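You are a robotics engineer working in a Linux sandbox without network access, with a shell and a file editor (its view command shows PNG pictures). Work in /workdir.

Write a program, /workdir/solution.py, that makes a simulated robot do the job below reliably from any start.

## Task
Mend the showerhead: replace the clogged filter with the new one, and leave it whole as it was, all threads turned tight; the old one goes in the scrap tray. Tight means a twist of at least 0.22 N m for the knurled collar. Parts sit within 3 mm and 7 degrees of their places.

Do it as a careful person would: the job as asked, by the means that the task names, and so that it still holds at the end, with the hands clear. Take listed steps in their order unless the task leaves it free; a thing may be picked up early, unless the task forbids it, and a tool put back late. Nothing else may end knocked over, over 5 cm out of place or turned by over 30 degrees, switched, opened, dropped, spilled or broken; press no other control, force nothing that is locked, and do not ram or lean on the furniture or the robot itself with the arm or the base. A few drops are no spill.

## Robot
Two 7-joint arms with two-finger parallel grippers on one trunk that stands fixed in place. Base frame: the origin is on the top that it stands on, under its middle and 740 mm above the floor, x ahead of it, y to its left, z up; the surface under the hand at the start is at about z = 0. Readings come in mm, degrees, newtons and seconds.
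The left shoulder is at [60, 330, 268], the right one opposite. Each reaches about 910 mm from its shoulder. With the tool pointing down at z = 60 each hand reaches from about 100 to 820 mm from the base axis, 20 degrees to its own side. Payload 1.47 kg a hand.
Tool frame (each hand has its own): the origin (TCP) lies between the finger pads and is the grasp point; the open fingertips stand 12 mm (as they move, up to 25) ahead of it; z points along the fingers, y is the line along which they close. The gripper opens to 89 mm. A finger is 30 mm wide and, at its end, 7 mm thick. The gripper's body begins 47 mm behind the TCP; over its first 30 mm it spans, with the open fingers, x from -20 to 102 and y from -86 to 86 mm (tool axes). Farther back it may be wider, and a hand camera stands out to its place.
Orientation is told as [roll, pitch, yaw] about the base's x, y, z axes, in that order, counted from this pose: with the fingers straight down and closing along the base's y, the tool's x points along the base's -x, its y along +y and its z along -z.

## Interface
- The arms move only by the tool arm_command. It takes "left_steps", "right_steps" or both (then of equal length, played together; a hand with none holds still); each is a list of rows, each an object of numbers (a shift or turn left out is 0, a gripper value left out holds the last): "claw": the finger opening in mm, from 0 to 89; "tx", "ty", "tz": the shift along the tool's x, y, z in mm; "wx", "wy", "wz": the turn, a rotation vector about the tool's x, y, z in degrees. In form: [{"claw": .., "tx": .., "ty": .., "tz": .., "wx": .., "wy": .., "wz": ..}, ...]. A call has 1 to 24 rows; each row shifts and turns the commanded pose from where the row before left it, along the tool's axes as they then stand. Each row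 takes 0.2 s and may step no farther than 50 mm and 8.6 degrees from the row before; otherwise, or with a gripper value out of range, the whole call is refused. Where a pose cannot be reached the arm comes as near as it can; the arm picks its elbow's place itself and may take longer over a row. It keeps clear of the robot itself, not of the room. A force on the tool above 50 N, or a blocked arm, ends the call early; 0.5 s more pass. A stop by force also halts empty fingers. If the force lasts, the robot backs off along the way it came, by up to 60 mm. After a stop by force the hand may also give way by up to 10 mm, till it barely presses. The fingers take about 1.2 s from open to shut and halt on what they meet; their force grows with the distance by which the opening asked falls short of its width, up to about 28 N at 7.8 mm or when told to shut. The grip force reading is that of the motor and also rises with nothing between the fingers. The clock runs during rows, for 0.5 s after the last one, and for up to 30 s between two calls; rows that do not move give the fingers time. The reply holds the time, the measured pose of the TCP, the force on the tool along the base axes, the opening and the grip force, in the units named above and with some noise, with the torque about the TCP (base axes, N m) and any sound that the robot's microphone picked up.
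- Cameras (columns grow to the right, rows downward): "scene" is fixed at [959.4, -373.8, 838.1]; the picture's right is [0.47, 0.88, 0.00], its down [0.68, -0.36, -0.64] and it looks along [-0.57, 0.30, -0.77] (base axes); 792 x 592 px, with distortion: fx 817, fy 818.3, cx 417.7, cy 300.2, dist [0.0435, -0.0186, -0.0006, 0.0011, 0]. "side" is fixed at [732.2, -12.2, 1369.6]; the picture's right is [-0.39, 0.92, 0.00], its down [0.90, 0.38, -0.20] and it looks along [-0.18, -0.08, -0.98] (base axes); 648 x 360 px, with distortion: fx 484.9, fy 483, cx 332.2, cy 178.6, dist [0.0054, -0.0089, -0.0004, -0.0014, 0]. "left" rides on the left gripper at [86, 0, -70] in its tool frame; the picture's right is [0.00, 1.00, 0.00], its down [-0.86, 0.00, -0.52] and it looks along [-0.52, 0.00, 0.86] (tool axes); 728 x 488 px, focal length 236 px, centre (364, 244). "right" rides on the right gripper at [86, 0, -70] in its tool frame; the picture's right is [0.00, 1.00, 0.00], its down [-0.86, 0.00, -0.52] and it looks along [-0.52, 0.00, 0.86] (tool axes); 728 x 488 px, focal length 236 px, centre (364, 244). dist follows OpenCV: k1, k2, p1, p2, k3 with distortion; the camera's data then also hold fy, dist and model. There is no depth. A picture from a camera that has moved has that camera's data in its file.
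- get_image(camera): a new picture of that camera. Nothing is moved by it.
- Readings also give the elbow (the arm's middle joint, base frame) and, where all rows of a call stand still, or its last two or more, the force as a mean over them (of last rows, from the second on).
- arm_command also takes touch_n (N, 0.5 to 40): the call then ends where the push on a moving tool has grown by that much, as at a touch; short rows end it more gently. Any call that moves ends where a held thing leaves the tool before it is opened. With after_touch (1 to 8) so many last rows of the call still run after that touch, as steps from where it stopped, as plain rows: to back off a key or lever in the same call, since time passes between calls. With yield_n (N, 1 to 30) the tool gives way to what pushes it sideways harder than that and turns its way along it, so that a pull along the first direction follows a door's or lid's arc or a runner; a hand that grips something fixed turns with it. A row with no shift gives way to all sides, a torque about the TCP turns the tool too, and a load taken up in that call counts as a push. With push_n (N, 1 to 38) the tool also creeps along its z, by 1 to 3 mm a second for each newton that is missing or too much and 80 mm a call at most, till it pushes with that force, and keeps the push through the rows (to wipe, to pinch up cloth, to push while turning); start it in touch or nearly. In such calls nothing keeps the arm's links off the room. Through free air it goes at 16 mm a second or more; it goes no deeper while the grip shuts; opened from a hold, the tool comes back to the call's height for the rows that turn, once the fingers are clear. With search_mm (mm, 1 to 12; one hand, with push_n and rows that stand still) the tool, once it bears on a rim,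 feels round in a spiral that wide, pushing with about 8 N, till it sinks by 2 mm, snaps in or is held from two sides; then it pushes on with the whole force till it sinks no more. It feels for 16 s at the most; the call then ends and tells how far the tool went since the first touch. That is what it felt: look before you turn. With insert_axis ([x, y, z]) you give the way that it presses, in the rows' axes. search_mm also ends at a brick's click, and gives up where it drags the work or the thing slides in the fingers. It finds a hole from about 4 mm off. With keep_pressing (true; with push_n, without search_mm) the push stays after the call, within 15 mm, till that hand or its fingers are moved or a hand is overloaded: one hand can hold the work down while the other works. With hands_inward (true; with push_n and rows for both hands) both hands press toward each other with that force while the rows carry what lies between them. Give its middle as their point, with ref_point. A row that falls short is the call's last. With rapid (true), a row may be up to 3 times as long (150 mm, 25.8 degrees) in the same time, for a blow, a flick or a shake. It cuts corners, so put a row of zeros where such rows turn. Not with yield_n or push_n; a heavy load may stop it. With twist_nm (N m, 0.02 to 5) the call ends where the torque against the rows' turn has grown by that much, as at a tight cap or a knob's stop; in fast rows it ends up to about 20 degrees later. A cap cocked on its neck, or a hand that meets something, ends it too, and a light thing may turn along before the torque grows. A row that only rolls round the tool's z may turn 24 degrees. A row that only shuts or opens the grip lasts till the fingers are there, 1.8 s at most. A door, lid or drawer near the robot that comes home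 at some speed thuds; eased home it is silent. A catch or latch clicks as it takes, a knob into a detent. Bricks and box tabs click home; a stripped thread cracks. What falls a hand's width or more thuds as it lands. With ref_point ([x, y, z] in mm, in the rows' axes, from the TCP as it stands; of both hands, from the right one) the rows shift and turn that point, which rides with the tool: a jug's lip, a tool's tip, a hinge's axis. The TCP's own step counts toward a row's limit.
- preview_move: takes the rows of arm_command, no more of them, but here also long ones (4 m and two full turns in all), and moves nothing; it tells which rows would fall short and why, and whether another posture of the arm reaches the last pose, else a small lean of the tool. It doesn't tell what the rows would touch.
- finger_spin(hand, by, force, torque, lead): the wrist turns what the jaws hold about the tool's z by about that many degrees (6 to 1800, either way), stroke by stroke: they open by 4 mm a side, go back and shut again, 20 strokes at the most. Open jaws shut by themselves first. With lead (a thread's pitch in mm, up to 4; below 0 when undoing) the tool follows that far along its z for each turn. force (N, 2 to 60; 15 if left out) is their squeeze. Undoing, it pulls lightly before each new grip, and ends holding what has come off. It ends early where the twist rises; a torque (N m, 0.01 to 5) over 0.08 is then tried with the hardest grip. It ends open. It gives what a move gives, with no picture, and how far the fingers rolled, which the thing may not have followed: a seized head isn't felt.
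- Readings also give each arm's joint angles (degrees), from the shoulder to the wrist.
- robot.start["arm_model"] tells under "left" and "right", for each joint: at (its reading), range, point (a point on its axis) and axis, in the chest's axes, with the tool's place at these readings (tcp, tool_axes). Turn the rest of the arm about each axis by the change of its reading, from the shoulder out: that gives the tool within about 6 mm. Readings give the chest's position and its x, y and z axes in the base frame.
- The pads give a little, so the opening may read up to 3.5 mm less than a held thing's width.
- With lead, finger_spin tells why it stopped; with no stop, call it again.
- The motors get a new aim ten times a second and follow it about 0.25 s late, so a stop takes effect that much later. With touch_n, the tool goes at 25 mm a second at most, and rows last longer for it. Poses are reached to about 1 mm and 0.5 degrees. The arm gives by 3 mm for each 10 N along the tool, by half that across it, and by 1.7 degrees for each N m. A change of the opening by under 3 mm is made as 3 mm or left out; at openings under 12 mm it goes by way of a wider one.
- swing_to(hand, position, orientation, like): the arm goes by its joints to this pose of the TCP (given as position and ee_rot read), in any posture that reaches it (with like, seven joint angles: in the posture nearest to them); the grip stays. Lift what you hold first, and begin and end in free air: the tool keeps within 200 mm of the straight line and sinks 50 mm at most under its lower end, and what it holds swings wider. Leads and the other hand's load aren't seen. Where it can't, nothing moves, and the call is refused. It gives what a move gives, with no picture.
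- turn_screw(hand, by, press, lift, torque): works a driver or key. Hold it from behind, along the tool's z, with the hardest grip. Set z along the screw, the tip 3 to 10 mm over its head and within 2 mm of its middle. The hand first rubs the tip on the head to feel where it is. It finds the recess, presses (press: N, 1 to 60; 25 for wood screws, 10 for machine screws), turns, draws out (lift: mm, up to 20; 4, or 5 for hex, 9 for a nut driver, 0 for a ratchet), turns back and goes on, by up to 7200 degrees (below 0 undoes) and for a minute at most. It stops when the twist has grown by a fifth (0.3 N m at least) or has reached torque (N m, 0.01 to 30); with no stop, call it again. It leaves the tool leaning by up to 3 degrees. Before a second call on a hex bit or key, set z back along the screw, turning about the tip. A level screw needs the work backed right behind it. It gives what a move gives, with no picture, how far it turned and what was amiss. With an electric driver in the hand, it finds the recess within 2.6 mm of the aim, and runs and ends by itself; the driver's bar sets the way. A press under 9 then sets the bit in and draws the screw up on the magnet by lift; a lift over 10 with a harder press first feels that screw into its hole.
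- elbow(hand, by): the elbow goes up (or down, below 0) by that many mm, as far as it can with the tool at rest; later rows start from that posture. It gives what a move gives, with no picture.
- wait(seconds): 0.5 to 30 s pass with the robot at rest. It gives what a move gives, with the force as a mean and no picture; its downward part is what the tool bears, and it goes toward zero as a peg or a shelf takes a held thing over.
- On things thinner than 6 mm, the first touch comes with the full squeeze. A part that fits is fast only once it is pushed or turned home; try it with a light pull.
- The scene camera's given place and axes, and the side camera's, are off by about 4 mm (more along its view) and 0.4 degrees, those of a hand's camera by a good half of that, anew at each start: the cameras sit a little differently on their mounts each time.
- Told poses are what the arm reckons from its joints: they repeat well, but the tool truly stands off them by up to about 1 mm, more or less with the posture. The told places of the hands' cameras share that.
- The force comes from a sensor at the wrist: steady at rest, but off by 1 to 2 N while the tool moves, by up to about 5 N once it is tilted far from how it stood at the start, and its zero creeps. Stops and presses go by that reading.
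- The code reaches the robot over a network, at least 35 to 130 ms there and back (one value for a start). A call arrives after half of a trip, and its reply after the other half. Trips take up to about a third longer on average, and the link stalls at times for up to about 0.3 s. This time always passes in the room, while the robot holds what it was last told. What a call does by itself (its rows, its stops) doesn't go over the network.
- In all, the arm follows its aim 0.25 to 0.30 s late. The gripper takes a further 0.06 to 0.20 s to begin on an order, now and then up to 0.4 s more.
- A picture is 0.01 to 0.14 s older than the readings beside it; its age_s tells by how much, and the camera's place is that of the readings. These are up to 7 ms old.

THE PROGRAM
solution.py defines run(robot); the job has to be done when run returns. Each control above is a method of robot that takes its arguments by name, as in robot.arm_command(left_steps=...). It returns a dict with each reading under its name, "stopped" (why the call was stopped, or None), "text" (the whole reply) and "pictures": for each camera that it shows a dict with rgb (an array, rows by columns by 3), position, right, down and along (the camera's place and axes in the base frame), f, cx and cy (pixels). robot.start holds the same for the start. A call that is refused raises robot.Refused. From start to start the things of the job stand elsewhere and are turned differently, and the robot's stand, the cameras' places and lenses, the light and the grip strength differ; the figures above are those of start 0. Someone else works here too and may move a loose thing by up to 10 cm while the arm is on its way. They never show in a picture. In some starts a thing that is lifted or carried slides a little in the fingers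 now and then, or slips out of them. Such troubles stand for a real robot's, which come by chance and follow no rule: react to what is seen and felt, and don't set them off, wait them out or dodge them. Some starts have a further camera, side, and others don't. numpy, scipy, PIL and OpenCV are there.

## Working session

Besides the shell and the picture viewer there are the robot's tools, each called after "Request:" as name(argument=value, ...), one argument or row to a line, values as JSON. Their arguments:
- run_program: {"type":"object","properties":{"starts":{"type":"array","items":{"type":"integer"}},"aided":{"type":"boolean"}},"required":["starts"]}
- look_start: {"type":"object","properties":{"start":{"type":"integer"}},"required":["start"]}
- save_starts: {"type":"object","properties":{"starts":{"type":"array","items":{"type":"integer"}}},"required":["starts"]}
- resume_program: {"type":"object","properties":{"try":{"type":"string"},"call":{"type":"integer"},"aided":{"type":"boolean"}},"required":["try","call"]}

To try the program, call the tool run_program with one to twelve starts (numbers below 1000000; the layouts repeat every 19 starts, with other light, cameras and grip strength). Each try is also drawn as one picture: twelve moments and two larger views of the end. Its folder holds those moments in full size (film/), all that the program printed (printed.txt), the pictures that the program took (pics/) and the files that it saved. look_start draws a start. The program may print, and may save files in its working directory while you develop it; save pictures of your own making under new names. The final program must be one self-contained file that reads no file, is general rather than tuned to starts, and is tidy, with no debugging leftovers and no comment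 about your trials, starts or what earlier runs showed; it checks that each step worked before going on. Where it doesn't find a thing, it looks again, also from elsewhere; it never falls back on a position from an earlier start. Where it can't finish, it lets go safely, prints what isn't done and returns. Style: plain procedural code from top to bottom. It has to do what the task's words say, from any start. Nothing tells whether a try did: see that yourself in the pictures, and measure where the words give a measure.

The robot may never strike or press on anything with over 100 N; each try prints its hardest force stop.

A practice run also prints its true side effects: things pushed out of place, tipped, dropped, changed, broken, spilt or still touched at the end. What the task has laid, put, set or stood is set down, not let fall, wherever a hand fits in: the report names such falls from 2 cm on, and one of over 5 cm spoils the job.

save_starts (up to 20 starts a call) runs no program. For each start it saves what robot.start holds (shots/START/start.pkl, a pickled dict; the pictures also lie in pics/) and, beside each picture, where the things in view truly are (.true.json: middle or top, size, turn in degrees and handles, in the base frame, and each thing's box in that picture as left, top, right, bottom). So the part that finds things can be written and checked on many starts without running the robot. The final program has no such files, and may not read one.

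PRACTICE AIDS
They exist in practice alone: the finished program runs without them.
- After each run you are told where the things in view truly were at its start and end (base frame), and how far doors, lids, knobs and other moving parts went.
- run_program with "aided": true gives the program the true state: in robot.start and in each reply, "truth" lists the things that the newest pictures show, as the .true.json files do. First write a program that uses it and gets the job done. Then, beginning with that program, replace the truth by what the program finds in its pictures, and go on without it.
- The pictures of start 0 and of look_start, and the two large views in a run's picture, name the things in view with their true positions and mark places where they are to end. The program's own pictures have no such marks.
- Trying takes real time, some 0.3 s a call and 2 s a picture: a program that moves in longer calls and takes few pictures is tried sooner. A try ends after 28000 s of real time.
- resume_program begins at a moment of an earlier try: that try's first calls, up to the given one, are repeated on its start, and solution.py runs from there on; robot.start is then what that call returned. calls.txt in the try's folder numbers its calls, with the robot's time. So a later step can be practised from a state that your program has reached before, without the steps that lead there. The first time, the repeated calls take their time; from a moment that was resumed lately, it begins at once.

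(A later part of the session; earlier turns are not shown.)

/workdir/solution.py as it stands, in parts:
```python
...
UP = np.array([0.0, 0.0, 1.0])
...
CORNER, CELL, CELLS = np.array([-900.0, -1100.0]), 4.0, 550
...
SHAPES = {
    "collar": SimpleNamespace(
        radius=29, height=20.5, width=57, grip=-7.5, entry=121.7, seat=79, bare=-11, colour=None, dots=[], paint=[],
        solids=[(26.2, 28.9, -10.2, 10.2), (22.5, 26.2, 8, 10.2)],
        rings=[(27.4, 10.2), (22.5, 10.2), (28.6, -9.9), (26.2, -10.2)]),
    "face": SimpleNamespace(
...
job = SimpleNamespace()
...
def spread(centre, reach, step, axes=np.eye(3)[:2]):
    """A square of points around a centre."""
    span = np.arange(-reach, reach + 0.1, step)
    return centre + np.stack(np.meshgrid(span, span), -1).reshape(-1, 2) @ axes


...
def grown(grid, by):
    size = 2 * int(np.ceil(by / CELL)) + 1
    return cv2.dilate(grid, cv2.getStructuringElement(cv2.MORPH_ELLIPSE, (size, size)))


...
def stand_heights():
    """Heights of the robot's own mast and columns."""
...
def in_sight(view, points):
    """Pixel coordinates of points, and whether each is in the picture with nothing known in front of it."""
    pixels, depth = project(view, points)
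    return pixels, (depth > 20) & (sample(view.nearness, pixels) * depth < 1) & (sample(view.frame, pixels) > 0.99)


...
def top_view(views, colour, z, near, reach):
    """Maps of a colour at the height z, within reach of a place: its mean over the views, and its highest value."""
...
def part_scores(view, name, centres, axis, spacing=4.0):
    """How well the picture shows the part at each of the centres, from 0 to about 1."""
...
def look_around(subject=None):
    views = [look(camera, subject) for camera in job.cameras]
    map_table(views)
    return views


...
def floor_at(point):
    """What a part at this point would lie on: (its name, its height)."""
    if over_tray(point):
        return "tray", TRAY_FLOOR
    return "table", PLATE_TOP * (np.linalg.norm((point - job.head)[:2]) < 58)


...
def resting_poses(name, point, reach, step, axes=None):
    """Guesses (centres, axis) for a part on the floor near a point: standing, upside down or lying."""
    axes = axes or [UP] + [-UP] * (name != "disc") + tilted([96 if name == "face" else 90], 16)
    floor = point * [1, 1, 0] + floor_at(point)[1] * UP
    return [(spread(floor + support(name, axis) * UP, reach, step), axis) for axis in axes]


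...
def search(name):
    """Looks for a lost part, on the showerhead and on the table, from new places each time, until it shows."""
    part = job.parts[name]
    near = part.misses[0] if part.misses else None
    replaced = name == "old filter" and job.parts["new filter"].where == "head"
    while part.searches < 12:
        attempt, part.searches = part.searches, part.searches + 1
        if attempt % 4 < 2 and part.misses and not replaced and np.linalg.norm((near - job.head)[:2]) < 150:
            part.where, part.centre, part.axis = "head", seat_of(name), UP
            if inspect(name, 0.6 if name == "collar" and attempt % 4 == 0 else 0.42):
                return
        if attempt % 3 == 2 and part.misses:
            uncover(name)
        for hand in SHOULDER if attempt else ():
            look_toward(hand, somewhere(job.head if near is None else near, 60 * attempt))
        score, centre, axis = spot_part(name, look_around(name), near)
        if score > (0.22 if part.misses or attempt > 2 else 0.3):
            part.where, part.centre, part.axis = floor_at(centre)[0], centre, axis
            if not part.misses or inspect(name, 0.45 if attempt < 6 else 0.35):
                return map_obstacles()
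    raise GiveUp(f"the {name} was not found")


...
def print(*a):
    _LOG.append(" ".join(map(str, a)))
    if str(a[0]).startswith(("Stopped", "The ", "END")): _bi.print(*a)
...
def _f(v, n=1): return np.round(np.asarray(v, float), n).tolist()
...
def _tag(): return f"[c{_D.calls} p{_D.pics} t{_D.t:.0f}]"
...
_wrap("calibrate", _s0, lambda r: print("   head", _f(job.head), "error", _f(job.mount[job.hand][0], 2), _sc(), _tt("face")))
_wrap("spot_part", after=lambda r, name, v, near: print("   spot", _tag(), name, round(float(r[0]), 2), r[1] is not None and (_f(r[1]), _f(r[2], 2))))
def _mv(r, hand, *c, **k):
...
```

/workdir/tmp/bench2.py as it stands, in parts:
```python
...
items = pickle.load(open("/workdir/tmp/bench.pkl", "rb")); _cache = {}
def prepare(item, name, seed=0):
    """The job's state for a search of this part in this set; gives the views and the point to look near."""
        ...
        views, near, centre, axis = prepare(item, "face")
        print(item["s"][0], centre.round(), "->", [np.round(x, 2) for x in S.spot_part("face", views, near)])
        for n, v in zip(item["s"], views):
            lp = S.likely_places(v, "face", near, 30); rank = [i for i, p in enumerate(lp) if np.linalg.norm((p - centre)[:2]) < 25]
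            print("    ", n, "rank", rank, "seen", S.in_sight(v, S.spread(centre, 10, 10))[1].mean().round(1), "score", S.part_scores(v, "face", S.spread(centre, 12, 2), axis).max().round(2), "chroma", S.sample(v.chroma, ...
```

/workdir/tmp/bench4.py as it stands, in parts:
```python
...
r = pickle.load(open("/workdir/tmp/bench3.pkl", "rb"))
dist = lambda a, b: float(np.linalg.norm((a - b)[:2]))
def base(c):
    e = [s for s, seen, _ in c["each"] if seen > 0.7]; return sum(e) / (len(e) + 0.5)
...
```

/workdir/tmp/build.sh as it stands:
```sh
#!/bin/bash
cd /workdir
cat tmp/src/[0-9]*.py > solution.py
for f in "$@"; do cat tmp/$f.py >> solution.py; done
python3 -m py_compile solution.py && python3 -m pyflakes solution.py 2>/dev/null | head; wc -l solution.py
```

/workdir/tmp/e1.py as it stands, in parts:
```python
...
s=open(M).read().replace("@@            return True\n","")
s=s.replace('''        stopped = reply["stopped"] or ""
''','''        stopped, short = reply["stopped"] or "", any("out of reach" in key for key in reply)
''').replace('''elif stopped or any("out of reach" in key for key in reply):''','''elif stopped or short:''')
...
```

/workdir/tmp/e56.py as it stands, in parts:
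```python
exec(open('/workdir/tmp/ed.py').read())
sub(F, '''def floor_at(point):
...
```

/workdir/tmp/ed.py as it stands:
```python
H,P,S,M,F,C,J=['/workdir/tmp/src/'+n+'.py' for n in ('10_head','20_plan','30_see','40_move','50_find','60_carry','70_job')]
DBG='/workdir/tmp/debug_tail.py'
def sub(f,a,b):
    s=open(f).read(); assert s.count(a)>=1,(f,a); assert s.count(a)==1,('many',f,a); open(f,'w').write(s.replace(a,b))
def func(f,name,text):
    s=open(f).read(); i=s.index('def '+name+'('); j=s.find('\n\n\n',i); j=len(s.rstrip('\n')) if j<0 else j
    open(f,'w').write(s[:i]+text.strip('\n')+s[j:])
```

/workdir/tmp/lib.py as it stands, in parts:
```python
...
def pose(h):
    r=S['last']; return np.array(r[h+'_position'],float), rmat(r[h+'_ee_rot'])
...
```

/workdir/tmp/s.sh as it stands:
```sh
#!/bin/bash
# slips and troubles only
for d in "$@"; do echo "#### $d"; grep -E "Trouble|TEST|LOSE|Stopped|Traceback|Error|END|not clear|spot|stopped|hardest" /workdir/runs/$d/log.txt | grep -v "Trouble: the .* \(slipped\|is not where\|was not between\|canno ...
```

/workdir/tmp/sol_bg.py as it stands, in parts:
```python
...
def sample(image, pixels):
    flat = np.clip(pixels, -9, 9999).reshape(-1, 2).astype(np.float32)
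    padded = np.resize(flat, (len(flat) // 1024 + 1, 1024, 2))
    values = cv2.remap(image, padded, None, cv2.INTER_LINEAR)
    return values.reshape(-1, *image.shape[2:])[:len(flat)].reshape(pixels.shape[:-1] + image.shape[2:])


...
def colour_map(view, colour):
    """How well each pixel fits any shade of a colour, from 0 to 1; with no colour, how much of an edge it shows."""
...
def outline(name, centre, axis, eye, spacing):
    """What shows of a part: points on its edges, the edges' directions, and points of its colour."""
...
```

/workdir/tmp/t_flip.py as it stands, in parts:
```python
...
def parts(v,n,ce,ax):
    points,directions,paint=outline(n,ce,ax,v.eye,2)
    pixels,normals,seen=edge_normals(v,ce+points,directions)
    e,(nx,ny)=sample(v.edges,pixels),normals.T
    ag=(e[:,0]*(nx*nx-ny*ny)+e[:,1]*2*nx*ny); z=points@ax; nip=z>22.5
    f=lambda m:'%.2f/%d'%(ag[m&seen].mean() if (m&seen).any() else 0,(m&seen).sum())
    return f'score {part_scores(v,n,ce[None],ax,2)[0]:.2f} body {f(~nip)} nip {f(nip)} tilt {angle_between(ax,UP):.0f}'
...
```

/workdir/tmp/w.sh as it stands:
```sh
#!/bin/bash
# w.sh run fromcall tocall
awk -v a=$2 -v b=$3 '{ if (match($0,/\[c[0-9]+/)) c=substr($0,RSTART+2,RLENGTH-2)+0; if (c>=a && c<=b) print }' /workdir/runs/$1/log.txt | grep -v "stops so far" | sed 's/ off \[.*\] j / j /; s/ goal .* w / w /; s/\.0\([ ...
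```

View /workdir/tmp/m2.png

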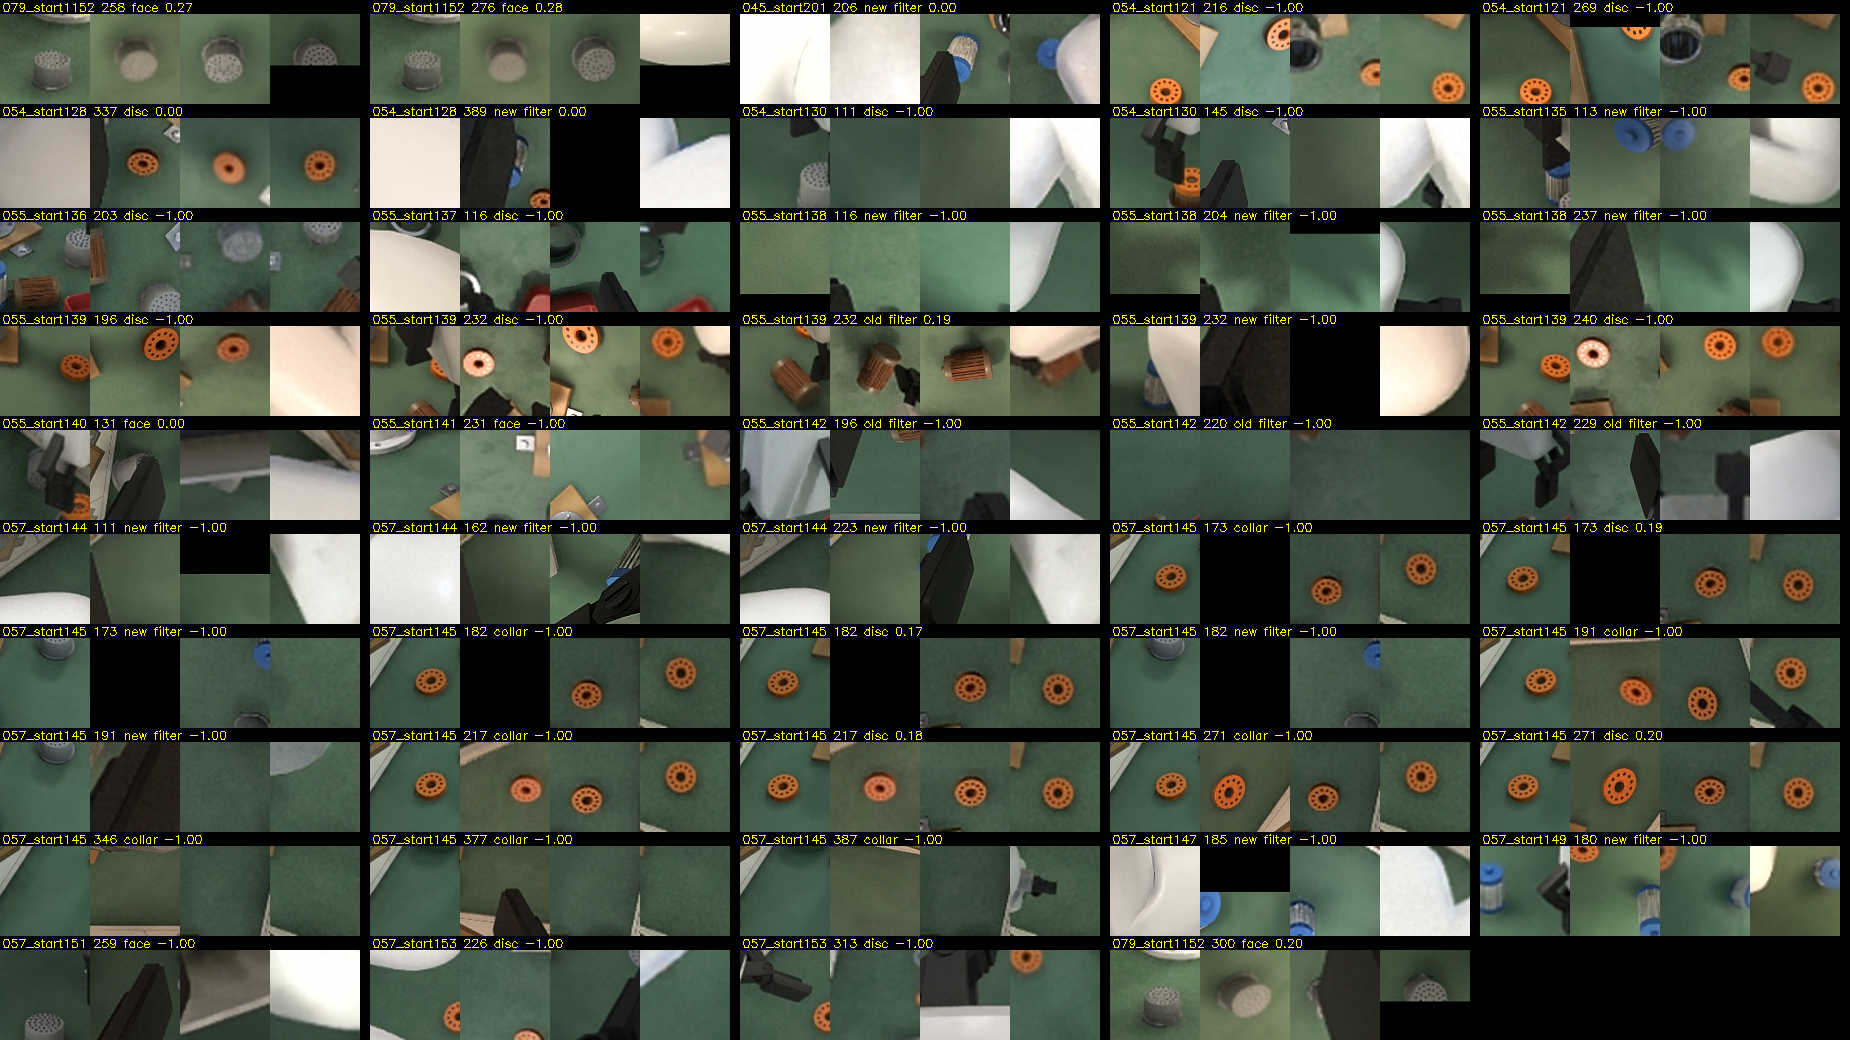

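```bash
cd /workdir; python - <<'EOF'
exec(open('/workdir/tmp/ed.py').read())
func(F, 'likely_places', '''
def closeness(points, near):
    """How much it speaks for each point that it lies near the place where a part was missed, if there is one."""
    return 1 if near is None else 1 / (1 + (np.linalg.norm(points[..., :2] - near[:2], axis=-1) / 250) ** 2)


def likely_places(view, name, near, count):
    """The places of the table where this picture shows most of a part's colour, those near a point first."""
    shape = SHAPES[name]
    cue = cv2.GaussianBlur(top_view([view], shape.colour, 0.6 * shape.height, (250, 0), 950)[1], (0, 0), 10 / CELL)
    cue *= (job.inside > 0) & (stand_heights() < 60)
    cue *= np.sqrt(closeness(job.cells, near))
    peaks = (cue >= grown(cue, 28)) & (cue > 0.03)
    return [np.r_[place, 0] for place in job.cells[peaks][np.argsort(-cue[peaks])[:count]]]
''')
func(F, 'spot_part', '''
def joint_score(name, views, centre, axis):
    """How well the pictures together show a part at about this pose. The farther a camera, the more it may be off."""
    each = [part_scores(view, name, spread(centre, 8 + np.linalg.norm(view.eye - centre) / 60, 2), axis).max()
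            for view in views if in_sight(view, spread(centre, 10, 10))[1].mean() > 0.7]
    return sum(each) / (len(each) + 0.5)


def spot_part(name, views, near, least):
    """The likeliest pose (centre, axis) of a part in the pictures, of those that score above least, or None.

    From afar it does not show which end of a standing part is up, so it is taken to be the right way up.
    """
    part, found = job.parts[name], [(0, None)]
    for view in views:
        for place in likely_places(view, name, near, 5):
            guesses = resting_poses(name, place, 21, 3)
            scores = [part_scores(view, name, centres, axis, 6) for centres, axis in guesses]
            best = np.argmax([s.max() for s in scores])
            centre, axis = guesses[best][0][scores[best].argmax()], guesses[best][1]
            if scores[best].max() > 0.2:
                axis = UP if axis[2] < -0.9 else axis
                misses = sum(np.linalg.norm(centre - miss) < 20 for miss in part.misses)
                score = joint_score(name, views, centre, axis) * 0.7 ** misses
                if score > least:
                    found.append((score * closeness(centre, near), (centre, axis)))
    return max(found, key=lambda item: item[0])[1]
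''')
sub(F, '''        score, centre, axis = spot_part(name, look_around(name), near)
        if score > (0.22 if part.misses or attempt > 2 else 0.3):
            part.where, part.centre, part.axis = floor_at(centre)[0], centre, axis
''', '''        spotted = spot_part(name, look_around(name), near, 0.22 if part.misses or attempt > 2 else 0.3)
        if spotted:
            part.centre, part.axis = spotted
            part.where = floor_at(part.centre)[0]
''')
sub(DBG, '''lambda r, name, v, near: print("   spot", _tag(), name, round(float(r[0]), 2), r[1] is not None and (_f(r[1]), _f(r[2], 2))))''', '''lambda r, name, v, near, least: print("   spot", _tag(), name, r and (round(float(joint_score(name, v, *r)), 2), _f(r[0]), _f(r[1], 2))))''')
EOF
tmp/build.sh; awk 'length>120' solution.py
cat > tmp/bench6.py <<'EOF'
exec(open("/workdir/tmp/bench2.py").read().split('if __name__')[0])
exec(open("/workdir/tmp/bench4.py").read().split('if __name__')[0])
from multiprocessing import Pool
def one(group):
    cv2.setNumThreads(1); out = []
    for x in group:
        views, near, centre, axis = prepare(items[x["k"]], x["name"], x["k"])
        f = S.spot_part(x["name"], views, near, 0.22)
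        old = max(x["cands"], key=base, default=None)
        out.append((x["d"][14:], x["s"][0], x["name"], None if old is None or base(old) <= 0.22 else round(dist(old["centre"], centre)), f and round(dist(f[0], centre)), f and round(float(S.joint_score(x["name"], views, *f)), 2)))
    return out
if __name__ == "__main__":
    groups = {}
    for i, x in enumerate(r):
        visible = any(dist(c["centre"], x["centre"]) < 25 and base(c) > 0.15 for c in x["cands"]); top = max(x["cands"], key=base, default=None)
        if visible and (i % 5 == 0 or dist(top["centre"], x["centre"]) > 25 or base(top) < 0.3 or dist(x["centre"], x["near"]) > 120): groups.setdefault(x["d"], []).append(x)
    with Pool(2) as p: o = sum(p.map(one, list(groups.values()), 1), [])
    ok = lambda e: e is not None and e < 25
    print(len(o), "old right", sum(ok(x[3]) for x in o), "new right", sum(ok(x[4]) for x in o))
    for x in o:
        if not ok(x[4]): print(x)
    print("errors old/new", np.percentile([x[3] for x in o if ok(x[3])], [50, 90]), np.percentile([x[4] for x in o if ok(x[4])], [50, 90]))
EOF
export OMP_NUM_THREADS=1 OPENBLAS_NUM_THREADS=1; time python tmp/bench6.py
```

```text
1844 solution.py
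114 old right 90 new right 108
('055_start139', '232_scene', 'old filter', 95, 787, 0.29)
('057_start145', '173_scene', 'disc', 361, 77, 0.28)
('057_start145', '182_scene', 'disc', 357, 77, 0.27)
('057_start145', '217_scene', 'disc', 335, 77, 0.26)
('057_start145', '271_scene', 'disc', 358, 358, 0.33)
('079_start1152', '300_scene', 'face', 204, 26, 0.31)
errors old/new [ 5.  14.1] [ 5. 15.]
real	9m25.601s
user	15m37.938s
sys	0m3.235s
```

```bash
cd /workdir; cat > tmp/bench7.py <<'EOF'
exec(open("/workdir/tmp/bench2.py").read().split('if __name__')[0])
rows = []
for k, item in enumerate(items):
    if "old filter" not in item["places"]: continue
    views, near, centre, axis = prepare(item, "old filter", k); out = []
    for v in views:
        cs = S.spread(centre, 14, 2); s = S.part_scores(v, "old filter", cs, axis); c = cs[s.argmax()]
        paint = S.outline("old filter", c, axis, v.eye, 4)[2]; px, seen = S.in_sight(v, c + paint)
        if seen.mean() > 0.5: out.append((round(float(s.max()), 2), round(float(S.sample(S.colour_map(v, "brown"), px)[seen].mean()), 2), np.median(S.sample(v.chroma, px)[seen], 0).round(2).tolist(), np.median(S.sample(v.light, px)[seen]).round(1)))
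    print(item["d"][14:], item["s"][0], centre.round(), axis.round(1), round(S.joint_score("old filter", views, centre, axis), 2), [(a, b, np.round(c, 2).tolist(), float(round(d, 1))) for a, b, c, d in out])
EOF
python tmp/bench7.py
```

```text
054_start131 180_scene [152. -32.  34.] [-0.  0.  1.] 0.57 [(0.64, 0.53, [0.42, -0.18], -0.800000011920929), (0.73, 0.6, [0.15, -0.15], -0.699999988079071), (0.65, 0.47, [0.43, -0.16], -0.8999999761581421)]
055_start136 203_scene [162. -43.  17.] [-0.8  0.6 -0. ] 0.33 [(0.35, 0.4, [-0.0, -0.18], -0.6000000238418579), (0.52, 0.62, [0.1, -0.2], -0.4000000059604645), (0.36, 0.49, [0.05, -0.17], -0.5), (0.26, 0.71, [0.16, -0.21], -0.5)]
055_start139 196_scene [ 191. -170.   18.] [-0.5  0.9  0. ] 0.26 [(0.45, 0.4, [0.13, -0.3], -0.6000000238418579), (0.31, 0.46, [0.11, -0.28], -0.699999988079071), (0.13, 0.31, [-0.01, -0.21], -0.6000000238418579)]
055_start139 232_scene [ 266. -147.   18.] [-0.7  0.7 -0. ] 0.27 [(0.36, 0.36, [0.09, -0.28], -0.699999988079071), (0.2, 0.45, [0.13, -0.26], -0.6000000238418579), (0.38, 0.33, [0.07, -0.25], -0.5)]
055_start139 240_scene [ 266. -147.   18.] [-0.7  0.7 -0. ] 0.28 [(0.5, 0.42, [0.09, -0.28], -0.699999988079071), (0.27, 0.31, [0.09, -0.29], -0.699999988079071), (0.15, 0.21, [-0.06, -0.2], -0.30000001192092896), (0.34, 0.55, [0.14, -0.24], -0.30000001192092896)]
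055_start142 196_scene [154. -45.  17.] [-1.  -0.1 -0. ] 0.02 [(0.02, 0.0, [-0.24, -0.18], -0.20000000298023224), (0.03, 0.0, [-0.2, -0.17], -0.20000000298023224)]
055_start142 220_scene [154. -45.  17.] [-1.  -0.1 -0. ] 0.0 [(0.01, 0.0, [-0.22, -0.17], -0.10000000149011612), (-0.0, 0.0, [-0.25, -0.19], -0.20000000298023224), (0.01, 0.0, [-0.19, -0.15], -0.20000000298023224), (-0.02, 0.0, [-0.24, -0.19], -0.20000000298023224)]
055_start142 229_scene [154. -45.  17.] [-1.  -0.1 -0. ] 0.01 [(0.01, 0.0, [-0.2, -0.16], 0.0)]
055_start142 279_scene [205.  82.  22.] [ 0.3 -0.9 -0. ] 0.34 [(0.47, 0.57, [0.38, -0.23], -0.800000011920929), (0.47, 0.5, [0.4, -0.2], -0.6000000238418579), (0.2, 0.58, [0.38, -0.18], -0.800000011920929)]
060_start164 176_scene [256.  96.  17.] [ 0.9 -0.4 -0. ] 0.4 [(0.21, 0.31, [0.03, -0.14], -0.6000000238418579), (0.58, 0.47, [0.14, -0.29], -0.5), (0.4, 0.55, [0.08, -0.22], -0.699999988079071)]
060_start164 190_scene [256.  96.  17.] [ 0.9 -0.4 -0. ] 0.29 [(0.22, 0.32, [0.15, -0.15], -0.5), (0.44, 0.39, [0.02, -0.2], -0.5), (0.28, 0.57, [0.11, -0.2], -0.5)]
```

```bash
cd /workdir; python - <<'EOF'
exec(open('/workdir/tmp/ed.py').read())
func(F, 'closeness', '''
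def closeness(name, points):
    """A weight for points by how near they lie to where a part was first missed; it evens out as the search goes on."""
    part = job.parts[name]
    away = np.linalg.norm(points[..., :2] - part.misses[0][:2], axis=-1) if part.misses else 0
    return 1 / (1 + (away / (200 + 50 * part.searches)) ** 2)
''')
sub(F, '''def likely_places(view, name, near, count):
    """The places of the table where this picture shows most of a part's colour, those near a point first."""''', '''def likely_places(view, name, count):
    """The places of the table where this picture shows most of a part's colour."""''')
sub(F, 'closeness(job.cells, near)', 'closeness(name, job.cells)')
sub(F, 'def spot_part(name, views, near, least):', 'def spot_part(name, views, least):')
sub(F, 'likely_places(view, name, near, 5)', 'likely_places(view, name, 5)')
sub(F, 'closeness(centre, near)', 'closeness(name, centre)')
sub(F, 'look_around(name), near, 0.22 if part.misses or attempt > 2 else 0.3)', 'look_around(name), 0.17 if part.misses else 0.22 if attempt > 2 else 0.3)')
sub(DBG, 'lambda r, name, v, near, least:', 'lambda r, name, v, least:')
EOF
tmp/build.sh; awk 'length>120' solution.py
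sed -i 's/f = S.spot_part(x\["name"\], views, near, 0.22)/job.parts[x["name"]].searches = 1; f = S.spot_part(x["name"], views, 0.17)/' tmp/bench6.py
export OMP_NUM_THREADS=1 OPENBLAS_NUM_THREADS=1; cp solution.py tmp/clean_now.py; nohup python tmp/bench6.py > tmp/bench6.txt 2>&1 &
sleep 20; cat tmp/slip_tail.py; tmp/build.sh debug_tail noside_tail
```

```text
1846 solution.py


# ================================================================ practice only: let held parts slip at random moments
_rng = np.random.default_rng(int(_time.time()))
_D.slips, SLIPS, CHANCE = 0, 4, 0.13
_call0 = call
def call(control, **k):
    if _D.calls > 800 and not getattr(_D, "cut", 0):
        _D.cut = 1; raise GiveUp("too many calls")
    for hand in SHOULDER:
        name, rows = held_by(hand), k.get(hand + "_steps")
        if control == "arm_command" and name and rows and len(rows) > 1 and "claw" not in rows[0] and _D.slips < SLIPS and _rng.random() < CHANCE:
            n = int(_rng.integers(1, len(rows) + 1))
            z = part_pose(name)[0][2] - sum(r.get("tz", 0) for r in rows[:n])
            rest = SHAPES[name].seat + 6 * (name == "collar") if np.linalg.norm((part_pose(name)[0] - job.head)[:2]) < 20 else SHAPES[name].height / 2
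            if z > rest + 10 or not k.get("touch_n") and abs(job.aim[hand][4]) > 5:
                _D.slips += 1
                rows = [dict(r) for r in rows[:n]]; rows[-1]["claw"] = job.parts[name].width + 8
                _call0(control, **{**k, hand + "_steps": rows})
                reply = _call0(control, **{hand + "_steps": [{"claw": 0.0}]})
                print("TEST SLIP", _tag(), name, _f(part_pose(name)[0], 0), "pitch", round(tool_pose(hand)[4]), "w", job.reading[hand + "_width"])
                return {**reply, "stopped": "the held thing left the tool"}
    return _call0(control, **k)
1957 solution.py
```

Request:
run_program(
  starts=[1006,1081,1147,1138,1135,1038,1174,1184,1045,1190,1015,1066],
)

```text
start 1006: the program ran to its end; ended at 544 s after 282 calls; force stops 0; side effects: none; picture: runs/080_start1006/film.png
truly, at the start (base frame, mm): new filter middle [366.0, -291.0, 30.0], turned 143.0 degrees; spray face middle [400.0, -75.0, 96.0], turned 0.0 degrees; knurled collar middle [400.0, -75.0, 79.0], turned 0.0 degrees; scrap tray top [697.0, 47.0, 4.0], turned -12.0 degrees; leaflet middle [376.0, 107.0, 133.0], turned 0.0 degrees
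truly, at the end (base frame, mm): new filter middle [401.0, -75.0, 74.0], turned 143.0 degrees; spray face middle [400.0, -75.0, 96.0], turned -1.0 degrees; knurled collar middle [400.0, -75.0, 79.0], turned 105.0 degrees; clogged filter middle [698.0, 49.0, 34.0], turned 0.0 degrees; scrap tray top [697.0, 47.0, 4.0], turned -12.0 degrees; leaflet middle [376.0, 107.0, 133.0], turned 0.0 degrees; scrap tray middle [697.0, 47.0, 14.0], turned -12.0 degrees; tape measure middle [681.0, 295.0, 33.0], turned 87.0 degrees
The collar is tightened with 0.45 N m.
The new filter is in, the showerhead is whole and tight, and the clogged filter is in the scrap tray.
END [c282 p45 t544] cpu 88

start 1081: the program ran to its end; ended at 545 s after 288 calls; force stops 0; side effects: none; picture: runs/080_start1081/film.png
truly, at the start (base frame, mm): new filter middle [26.0, 92.0, 30.0], turned 103.0 degrees; spray face middle [175.0, 150.0, 96.0], turned -90.0 degrees; knurled collar middle [175.0, 150.0, 79.0], turned -90.0 degrees; scrap tray top [143.0, -60.0, 4.0], turned -72.0 degrees; leaflet middle [495.0, 202.0, 133.0], turned -83.0 degrees; scrap tray middle [143.0, -60.0, 14.0], turned -72.0 degrees; tape measure middle [545.0, -130.0, 33.0], turned -3.0 degrees
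truly, at the end (base frame, mm): new filter middle [175.0, 150.0, 74.0], turned 43.0 degrees; spray face middle [175.0, 150.0, 96.0], turned -89.0 degrees; knurled collar middle [175.0, 150.0, 79.0], turned 25.0 degrees; clogged filter middle [145.0, -61.0, 34.0], turned -90.0 degrees; scrap tray top [143.0, -60.0, 4.0], turned -72.0 degrees; scrap tray middle [143.0, -60.0, 14.0], turned -72.0 degrees; leaflet middle [495.0, 202.0, 133.0], turned -83.0 degrees; tape measure middle [545.0, -130.0, 33.0], turned -3.0 degrees
The collar is tightened with 0.43 N m.
The new filter is in, the showerhead is whole and tight, and the clogged filter is in the scrap tray.
END [c288 p45 t545] cpu 92

start 1147: the program ran to its end; ended at 582 s after 286 calls; force stops 0; side effects: none; picture: runs/080_start1147/film.png
truly, at the start (base frame, mm): new filter middle [227.0, -132.0, 30.0], turned -139.0 degrees; spray face middle [500.0, -75.0, 96.0], turned 0.0 degrees; knurled collar middle [500.0, -75.0, 79.0], turned 0.0 degrees; scrap tray top [696.0, -61.0, 4.0], turned 12.0 degrees; leaflet middle [394.0, 130.0, 133.0], turned -1.0 degrees
truly, at the end (base frame, mm): new filter middle [501.0, -75.0, 74.0], turned -139.0 degrees; spray face middle [500.0, -75.0, 96.0], turned -7.0 degrees; knurled collar middle [500.0, -75.0, 79.0], turned 111.0 degrees; clogged filter middle [696.0, -68.0, 34.0], turned 0.0 degrees; scrap tray top [696.0, -61.0, 4.0], turned 12.0 degrees; leaflet middle [394.0, 130.0, 133.0], turned -1.0 degrees; scrap tray middle [696.0, -61.0, 14.0], turned 12.0 degrees
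The collar is tightened with 0.44 N m.
The new filter is in, the showerhead is whole and tight, and the clogged filter is in the scrap tray.
END [c286 p46 t582] cpu 91

start 1138: the program ran to its end; ended at 558 s after 289 calls; force stops 0; side effects: none; picture: runs/080_start1138/film.png
truly, at the start (base frame, mm): new filter middle [26.0, 92.0, 30.0], turned 103.0 degrees; spray face middle [175.0, 150.0, 96.0], turned -90.0 degrees; knurled collar middle [175.0, 150.0, 79.0], turned -90.0 degrees; scrap tray top [143.0, -60.0, 4.0], turned -72.0 degrees; leaflet middle [495.0, 202.0, 133.0], turned -83.0 degrees; tape measure middle [545.0, -130.0, 33.0], turned -3.0 degrees; scrap tray middle [143.0, -60.0, 14.0], turned -72.0 degrees
truly, at the end (base frame, mm): new filter middle [176.0, 150.0, 74.0], turned 63.0 degrees; spray face middle [175.0, 150.0, 96.0], turned -90.0 degrees; knurled collar middle [175.0, 150.0, 79.0], turned 23.0 degrees; clogged filter middle [146.0, -60.0, 34.0], turned -90.0 degrees; scrap tray top [143.0, -60.0, 4.0], turned -72.0 degrees; scrap tray middle [143.0, -60.0, 14.0], turned -72.0 degrees; leaflet middle [495.0, 202.0, 133.0], turned -83.0 degrees; tape measure middle [545.0, -130.0, 33.0], turned -3.0 degrees
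The collar is tightened with 0.58 N m.
The new filter is in, the showerhead is whole and tight, and the clogged filter is in the scrap tray.
END [c289 p45 t558] cpu 98

start 1135: the program ran to its end; ended at 547 s after 280 calls; force stops 0; side effects: none; picture: runs/080_start1135/film.png
truly, at the start (base frame, mm): new filter middle [272.0, 133.0, 30.0], turned -155.0 degrees; spray face middle [175.0, 50.0, 96.0], turned -90.0 degrees; knurled collar middle [175.0, 50.0, 79.0], turned -90.0 degrees; scrap tray top [172.0, -130.0, 4.0], turned -58.0 degrees; leaflet middle [492.0, 64.0, 133.0], turned -89.0 degrees; tape measure middle [545.0, -230.0, 33.0], turned -3.0 degrees; scrap tray middle [172.0, -130.0, 14.0], turned -58.0 degrees
truly, at the end (base frame, mm): new filter middle [175.0, 51.0, 74.0], turned -155.0 degrees; spray face middle [175.0, 50.0, 96.0], turned -90.0 degrees; knurled collar middle [175.0, 50.0, 79.0], turned -8.0 degrees; clogged filter middle [174.0, -132.0, 34.0], turned -90.0 degrees; scrap tray top [172.0, -130.0, 4.0], turned -58.0 degrees; leaflet middle [492.0, 64.0, 133.0], turned -89.0 degrees; scrap tray middle [172.0, -130.0, 14.0], turned -58.0 degrees; tape measure middle [545.0, -230.0, 33.0], turned -3.0 degrees
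The collar is tightened with 0.70 N m.
The new filter is in, the showerhead is whole and tight, and the clogged filter is in the scrap tray.
END [c280 p45 t547] cpu 96

start 1038: the program ran to its end; ended at 621 s after 334 calls; force stops 0; side effects: none; picture: runs/080_start1038/film.png
truly, at the start (base frame, mm): new filter middle [367.0, 342.0, 30.0], turned -140.0 degrees; spray face middle [301.0, 194.0, 96.0], turned -135.0 degrees; knurled collar middle [301.0, 194.0, 79.0], turned -135.0 degrees; scrap tray top [132.0, 78.0, 4.0], turned -137.0 degrees; leaflet middle [485.0, 61.0, 133.0], turned -140.0 degrees
truly, at the end (base frame, mm): new filter middle [301.0, 195.0, 74.0], turned -148.0 degrees; spray face middle [301.0, 194.0, 96.0], turned -135.0 degrees; knurled collar middle [301.0, 194.0, 79.0], turned -23.0 degrees; clogged filter middle [134.0, 85.0, 34.0], turned -135.0 degrees; scrap tray top [132.0, 78.0, 4.0], turned -137.0 degrees; leaflet middle [485.0, 61.0, 133.0], turned -140.0 degrees; tape measure middle [364.0, -265.0, 33.0], turned -48.0 degrees; scrap tray middle [132.0, 78.0, 14.0], turned -137.0 degrees
The collar is tightened with 0.42 N m.
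The new filter is in, the showerhead is whole and tight, and the clogged filter is in the scrap tray.
END [c334 p53 t621] cpu 114

start 1174: the program ran to its end; ended at 587 s after 301 calls; force stops 0; side effects: none; picture: runs/080_start1174/film.png
truly, at the start (base frame, mm): new filter middle [94.0, -16.0, 30.0], turned 52.0 degrees; spray face middle [275.0, -250.0, 96.0], turned -90.0 degrees; knurled collar middle [275.0, -250.0, 79.0], turned -90.0 degrees; scrap tray top [237.0, -547.0, 4.0], turned -103.0 degrees; leaflet middle [573.0, -241.0, 133.0], turned -91.0 degrees; scrap tray middle [237.0, -547.0, 14.0], turned -103.0 degrees; tape measure middle [645.0, -530.0, 33.0], turned -3.0 degrees
truly, at the end (base frame, mm): new filter middle [275.0, -249.0, 74.0], turned 52.0 degrees; spray face middle [276.0, -250.0, 96.0], turned -89.0 degrees; knurled collar middle [275.0, -250.0, 79.0], turned 22.0 degrees; clogged filter middle [240.0, -544.0, 34.0], turned -90.0 degrees; scrap tray top [237.0, -547.0, 4.0], turned -103.0 degrees; leaflet middle [573.0, -241.0, 133.0], turned -91.0 degrees
The collar is tightened with 0.69 N m.
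The new filter is in, the showerhead is whole and tight, and the clogged filter is in the scrap tray.
END [c301 p47 t587] cpu 102

start 1184: the program ran to its end; ended at 645 s after 319 calls; force stops 0; side effects: none; picture: runs/080_start1184/film.png
truly, at the start (base frame, mm): new filter middle [221.0, 326.0, 30.0], turned -173.0 degrees; spray face middle [175.0, 0.0, 96.0], turned -90.0 degrees; knurled collar middle [175.0, 0.0, 79.0], turned -90.0 degrees; scrap tray top [91.0, -195.0, 4.0], turned -107.0 degrees; leaflet middle [463.0, 129.0, 133.0], turned -75.0 degrees; tape measure middle [545.0, -280.0, 33.0], turned -3.0 degrees
truly, at the end (base frame, mm): new filter middle [175.0, -1.0, 74.0], turned -176.0 degrees; spray face middle [175.0, -1.0, 96.0], turned -90.0 degrees; knurled collar middle [175.0, 0.0, 79.0], turned 22.0 degrees; clogged filter middle [103.0, -170.0, 34.0], turned 30.0 degrees; scrap tray top [91.0, -195.0, 4.0], turned -107.0 degrees; leaflet middle [463.0, 129.0, 133.0], turned -75.0 degrees; tape measure middle [545.0, -280.0, 33.0], turned -3.0 degrees
The collar is tightened with 0.47 N m.
The new filter is in, the showerhead is whole and tight, and the clogged filter is in the scrap tray.
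END [c319 p51 t645] cpu 119

start 1045: the program ran to its end; ended at 595 s after 311 calls; force stops 0; side effects: none; picture: runs/080_start1045/film.png
truly, at the start (base frame, mm): new filter middle [269.0, -78.0, 30.0], turned 75.0 degrees; spray face middle [400.0, -75.0, 96.0], turned 0.0 degrees; knurled collar middle [400.0, -75.0, 79.0], turned 0.0 degrees; scrap tray top [696.0, -2.0, 4.0], turned -7.0 degrees; leaflet middle [284.0, 122.0, 133.0], turned 6.0 degrees
truly, at the end (base frame, mm): new filter middle [401.0, -75.0, 74.0], turned 74.0 degrees; spray face middle [400.0, -75.0, 96.0], turned -1.0 degrees; knurled collar middle [400.0, -75.0, 79.0], turned 105.0 degrees; clogged filter middle [701.0, -3.0, 34.0], turned 20.0 degrees; scrap tray top [696.0, -2.0, 4.0], turned -7.0 degrees; tape measure middle [681.0, 295.0, 33.0], turned 87.0 degrees; scrap tray middle [696.0, -2.0, 14.0], turned -7.0 degrees; leaflet middle [284.0, 122.0, 133.0], turned 6.0 degrees
The collar is tightened with 0.41 N m.
The new filter is in, the showerhead is whole and tight, and the clogged filter is in the scrap tray.
END [c311 p51 t596] cpu 108

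start 1190: the program ran to its end; ended at 568 s after 298 calls; force stops 0; side effects: none; picture: runs/080_start1190/film.png
truly, at the start (base frame, mm): new filter middle [367.0, 342.0, 30.0], turned -140.0 degrees; spray face middle [301.0, 194.0, 96.0], turned -135.0 degrees; knurled collar middle [301.0, 194.0, 79.0], turned -135.0 degrees; scrap tray top [132.0, 78.0, 4.0], turned -137.0 degrees; leaflet middle [485.0, 61.0, 133.0], turned -140.0 degrees; scrap tray middle [132.0, 78.0, 14.0], turned -137.0 degrees; tape measure middle [364.0, -265.0, 33.0], turned -48.0 degrees
truly, at the end (base frame, mm): new filter middle [300.0, 195.0, 74.0], turned -140.0 degrees; spray face middle [300.0, 194.0, 96.0], turned -134.0 degrees; knurled collar middle [301.0, 194.0, 79.0], turned -21.0 degrees; clogged filter middle [130.0, 79.0, 34.0], turned -135.0 degrees; scrap tray top [132.0, 78.0, 4.0], turned -137.0 degrees; leaflet middle [485.0, 61.0, 133.0], turned -140.0 degrees; tape measure middle [364.0, -265.0, 33.0], turned -48.0 degrees; scrap tray middle [132.0, 78.0, 14.0], turned -137.0 degrees
The collar is tightened with 0.51 N m.
The new filter is in, the showerhead is whole and tight, and the clogged filter is in the scrap tray.
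END [c298 p45 t568] cpu 93

start 1015: the program ran to its end; ended at 584 s after 291 calls; force stops 0; side effects: none; picture: runs/080_start1015/film.png
truly, at the start (base frame, mm): new filter middle [216.0, -322.0, 30.0], turned 167.0 degrees; spray face middle [75.0, -100.0, 96.0], turned 90.0 degrees; knurled collar middle [75.0, -100.0, 79.0], turned 90.0 degrees; scrap tray top [196.0, 97.0, 4.0], turned 86.0 degrees; scrap tray middle [196.0, 97.0, 14.0], turned 86.0 degrees
truly, at the end (base frame, mm): new filter middle [76.0, -101.0, 74.0], turned 146.0 degrees; spray face middle [75.0, -100.0, 96.0], turned 90.0 degrees; knurled collar middle [75.0, -100.0, 79.0], turned -178.0 degrees; clogged filter middle [200.0, 94.0, 34.0], turned 90.0 degrees; scrap tray top [196.0, 97.0, 4.0], turned 86.0 degrees; scrap tray middle [196.0, 97.0, 14.0], turned 86.0 degrees; leaflet middle [-218.0, -222.0, 133.0], turned 71.0 degrees
The collar is tightened with 0.70 N m.
The new filter is in, the showerhead is whole and tight, and the clogged filter is in the scrap tray.
END [c291 p46 t584] cpu 104

start 1066: the program ran to its end; ended at 546 s after 284 calls; force stops 0; side effects: none; picture: runs/080_start1066/film.png
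truly, at the start (base frame, mm): new filter middle [378.0, -42.0, 30.0], turned 43.0 degrees; spray face middle [500.0, -75.0, 96.0], turned 0.0 degrees; knurled collar middle [500.0, -75.0, 79.0], turned 0.0 degrees; scrap tray top [705.0, -99.0, 4.0], turned 22.0 degrees; leaflet middle [508.0, 167.0, 133.0], turned 7.0 degrees; scrap tray middle [705.0, -99.0, 14.0], turned 22.0 degrees
truly, at the end (base frame, mm): new filter middle [500.0, -74.0, 74.0], turned 42.0 degrees; spray face middle [500.0, -75.0, 96.0], turned -3.0 degrees; knurled collar middle [500.0, -75.0, 79.0], turned 112.0 degrees; clogged filter middle [709.0, -96.0, 34.0], turned 1.0 degrees; scrap tray top [705.0, -99.0, 4.0], turned 22.0 degrees; leaflet middle [508.0, 167.0, 133.0], turned 7.0 degrees; scrap tray middle [705.0, -99.0, 14.0], turned 22.0 degrees
The collar is tightened with 0.41 N m.
The new filter is in, the showerhead is whole and tight, and the clogged filter is in the scrap tray.
END [c284 p45 t546] cpu 89
```

```bash
cd /workdir; cat tmp/bench6.txt; tmp/s.sh $(ls runs | grep ^080) | grep -v -e "^END" ; cat tmp/mk_resume.py; cat tmp/resume_tail.py; grep -n "hand right\|hand left" runs/079_start1152/log.txt; tmp/w.sh 079_start1152 185 206
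```

```text
#### 080_start1006
spot [c16] new filter (0.59,[365,-287,30],[0,0,1])
#### 080_start1015
spot [c13] new filter (0.63,[215,-325,30],[0,0,1])
ROUTE not clear? [c16] right None low 328 blocked 0 max 5.6 [[310,-130,340,0,0,171],[310,-130,540,0,0,171],[35,-130,540,0,0,268],[
#### 080_start1038
ROUTE not clear? [c1] left None low 348 blocked 4 max 3.8 [[186,710,360,0,0,0],[298,495,420,0,0,-74],[410,280,420,0,0,-148]]
spot [c12] new filter (0.61,[370,357,30],[0,0,1])
Trouble: the right hand finds no way to [-11. 170. 100.   0.   0. -70.].
Trouble: the new filter lies otherwise than was thought.
LOSE [c169] new filter slipped  [] [367.8,340.9,85.5] 
spot [c172] new filter (0.7,[364,347,30],[0,0,1])
#### 080_start1045
ROUTE not clear? [c1] left None low 377 blocked 0 max 7.8 [[378,102,389,0,0,0],[411,-28,450,0,0,49],[410,80,450,0,0,176],[410,80,4
spot [c13] new filter (0.59,[274,-84,30],[0,0,1])
#### 080_start1066
ROUTE not clear? [c1] left None low 286 blocked 0 max 7.0 [[437,152,298,0,0,-0],[441,-3,450,0,0,49],[410,80,450,0,0,176],[410,80,4
spot [c13] new filter (0.62,[383,-37,30],[0,0,1])
#### 080_start1081
spot [c12] new filter (0.37,[27,90,30],[0,0,1])
#### 080_start1135
spot [c13] new filter (0.62,[274,136,30],[0,0,1])
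#### 080_start1138
spot [c11] new filter (0.36,[34,100,30],[0,0,1])
ROUTE not clear? [c72] right collar low 128 blocked 0 max 7.1 [[175,150,153,0,0,-100],[211,198,153,0,0,-100],[247,246,99,0,0,-100]
ROUTE not clear? [c159] left None low 408 blocked 0 max 6.1 [[310,80,420,-0,0,-207],[81,110,620,-0,0,-277],[-190,130,340,0,0,-357]
#### 080_start1147
ROUTE not clear? [c6] left None low 359 blocked 0 max 7.9 [[381,93,371,0,0,0],[387,-57,450,0,0,45],[360,30,450,0,0,164],[360,30,42
spot [c16] new filter (0.54,[229,-134,30],[0,0,1])
#### 080_start1174
spot [c13] new filter (0.48,[96,-13,30],[0,0,1])
ROUTE not clear? [c74] right collar low 129 blocked 0 max 5.7 [[275,-250,152,0,0,260],[311,-202,152,0,0,260],[347,-154,99,0,0,260]
ROUTE not clear? [c143] right None low 75 blocked 0 max 5.0 [[240,-544,97,0,-0,200],[240,-544,236,0,-0,200],[280,-206,236,0,-0,201
ROUTE not clear? [c156] right new filter low 75 blocked 0 max 5.0 [[95,-17,141,0,-15,185],[163,-135,194,0,-15,185],[232,-254,194,0
#### 080_start1184
spot [c13] new filter (0.53,[222,323,30],[0,0,1])
LOSE [c150] new filter absent [0.28,0.26] [222,323,30] 
spot [c157] new filter (0.54,[227,273,30],[0,0,1])
#### 080_start1190
spot [c12] new filter (0.58,[368,343,30],[0,0,1])
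# usage: mk_resume.py RUN PIC yaw0 yaw1 'python statements'
import sys,pickle,base64,zlib
run,pic=sys.argv[1],int(sys.argv[2])
c=[c for c in pickle.load(open(f'runs/{run}/cases.pkl','rb')) if c['pic']==pic][0]
st={k:v for k,v in c['state'].items() if k not in('reading','aim')}
b=base64.b64encode(zlib.compress(pickle.dumps(st))).decode()
open('tmp/resume_tail.py','w').write(f'''
import base64 as _b, zlib as _z
def _run(robot):
    start = dict(robot.wait(seconds=0.5)); start["pictures"] = {{}}
    for cam in ("scene", "left", "right", "side"):
        try: start["pictures"][cam] = robot.get_image(camera=cam)["pictures"][cam]
        except robot.Refused: pass
    begin(robot, start)
    vars(job).update(_pickle.loads(_z.decompress(_b.b64decode("{b}"))))
    for q in job.parts.values(): vars(q).setdefault("fell", False)
    job.yaws = np.array([{sys.argv[3]}, {sys.argv[4]}], float)
    look_around(); map_obstacles()
    {sys.argv[5] if len(sys.argv)>5 else 'pass'}
    try: persist(12, discard); persist(12, put_together); persist(10, check_tray)
    except GiveUp as e: print("Stopped", e)
    withdraw()
''')

import base64 as _b, zlib as _z
def _run(robot):
    start = dict(robot.wait(seconds=0.5)); start["pictures"] = {}
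    for cam in ("scene", "left", "right", "side"):
        try: start["pictures"][cam] = robot.get_image(camera=cam)["pictures"][cam]
        except robot.Refused: pass
    begin(robot, start)
    vars(job).update(_pickle.loads(_z.decompress(_b.b64decode("eJydlWtsFFUUx3fpvoTyKBqkuhv7AYUSqYVGWgm4U1YpOGwDWyY0IlnvztztnTA7u5lHlzWVh9Li6hgee4lKNAE+QJr0I+8QZj6IBgUJNZLQTw1GY2iklVRjIlDv3Ok2YOmuej7smdn7P/f8zrlnZnZ5Dl3wuai9ixcZ3gxQNBXblz4+LUlAwYZXy2Wgio3ZbWIqI8FWkIJqBvAQF3BtjEq9WQQVaCtBQiLex0NZs/+YJ+upTK4uzqcVWJfSJU0EigJy2KiMK5BPy6qm6LxGNjK8VIkNvyw4kgJmXd044k7gvTiGF7FutqIbo9mGV7Bx7JBpySac/8BZrTDcK3Fra+sbY8ToD+vScCIfmT+n/sTAmH8n0/X17zt+6oHWczF95TFpAYPJsuEB20UVo1moyk6Gnnw41bMkWN1ZCN1H68O9fRdvC51d4b5vGXxlbDhMgytyIItRpeFTeWA3qoDR/EehUHAyUiTgdHuThXuIyvAncnEoCyrOG54klCTifSlRVUnHt2IjoEKg8IjcsC7Dg4AskFYpYgfSiM+KgoYw+4pOCknaB4J8zoGgJ9B0NGPqso4Gb3Qu7M4y967Wdn2zGVmafrv/83V1tCeoZuq4+A/nfjk+ry3cP7JXOBltDp+//NXaB+PtQAtRLXoxEkja1gmc6tDSPFqWRw1bMXqZdaHlqBE1tTCv3/yM2GEbWxBV/l9jD+9PjFiBDBO9sTl++ot2a/jAltCDO1VlsauuFX6+Kb0TPsEdaT8TfSvMdYRWXP/v2M3HqYhgT09LQk1SlDSoPARveDR7cEtVsDq4Sqnm9jBcvvOZ6iZg3brza//To0zZCg6uyavCS++ZL+weaxRW6ebhs2rNgf9RQeUVYlftCmSYnVxB6fbTsd2FGOoZZDlz/GpZeNdjbeQReGfvbcxkeLee0MnkQyCUeE4v75txasH97UxLaFrlki9jVjEJTZEog7Zhz3hJYDzuKYs+334JgqQEtRJ5qXxQd+Lfbne8a9Sk8d5UWpc1+oL0SDBZap/6BmJtHOOyfcP3psOzkXI8Joqt6KFxa+P+76o3Dmwxiy291/tbfzTBmDtCTR2viUNmcX3Dx5/Ic98fnPD/0NGjIFs2Tk1491r9QCDGMYr79PUPR/8MC82X/voxWp4Q/+GLf7qemyBcEgkO3Vq+wlwa6Au+KQyZxfXnfbsPRT4anPBgGVe/uLehqBsn1I2ZzlcpjiB9CbKcPdt63d/Lloej"))))
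    for q in job.parts.values(): vars(q).setdefault("fell", False)
    job.yaws = np.array([160, 280], float)
    look_around(); map_obstacles()
    P=job.parts; P["disc"].centre,P["face"].centre,P["collar"].centre=np.array([256,-99,4.5]),np.array([376,-194,15.2]),np.array([496,-171,10.2]); p=P["new filter"]; p.where,p.misses,p.searches="lost",[p.centre],0
    try: persist(12, discard); persist(12, put_together); persist(10, check_tray)
    except GiveUp as e: print("Stopped", e)
    withdraw()
9:   hand right [190. 310.] [130.0, 370.0]
travel [c185 p30 t351] right [285,152,153,0,1,-110] j [51,16,15,110,-5,53,-1] elb 18
grip  [c187 p31 t352] disc [0.82,0.82] in hand [-0.6,-0.2,20.5] 0.7 change [0.1,-0.2,-0.1] -> [284.5,152.2,131.8] 
sight [c189 p32 t355] new filter right [0.94] head [300.4,195.3,74] [0,0,1] 
move [c191 p32 t360] True [300.5,195.9,122,-0.1,0.9,-110.3] w 35.6 [300.2,195.7,101.5]
sight [c194 p33 t362] disc right [0.92] head [300.3,195.8,101.5] [-0,0,1] 
travel [c198 p33 t369] right [181,-69,95,0,0,-110] j [51,-24,16,164,10,40,-12] elb 31
LOSE [c200 p34 t370] face is not where it was expected [0.08,0.09] [180.6,-69.4,15.1] 
Trouble: the face is not where it was expected.
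spot [c205 p38 t374] face 0.47 ([-81,-370,23.6],[0.92,-0.38,-0.1])
```

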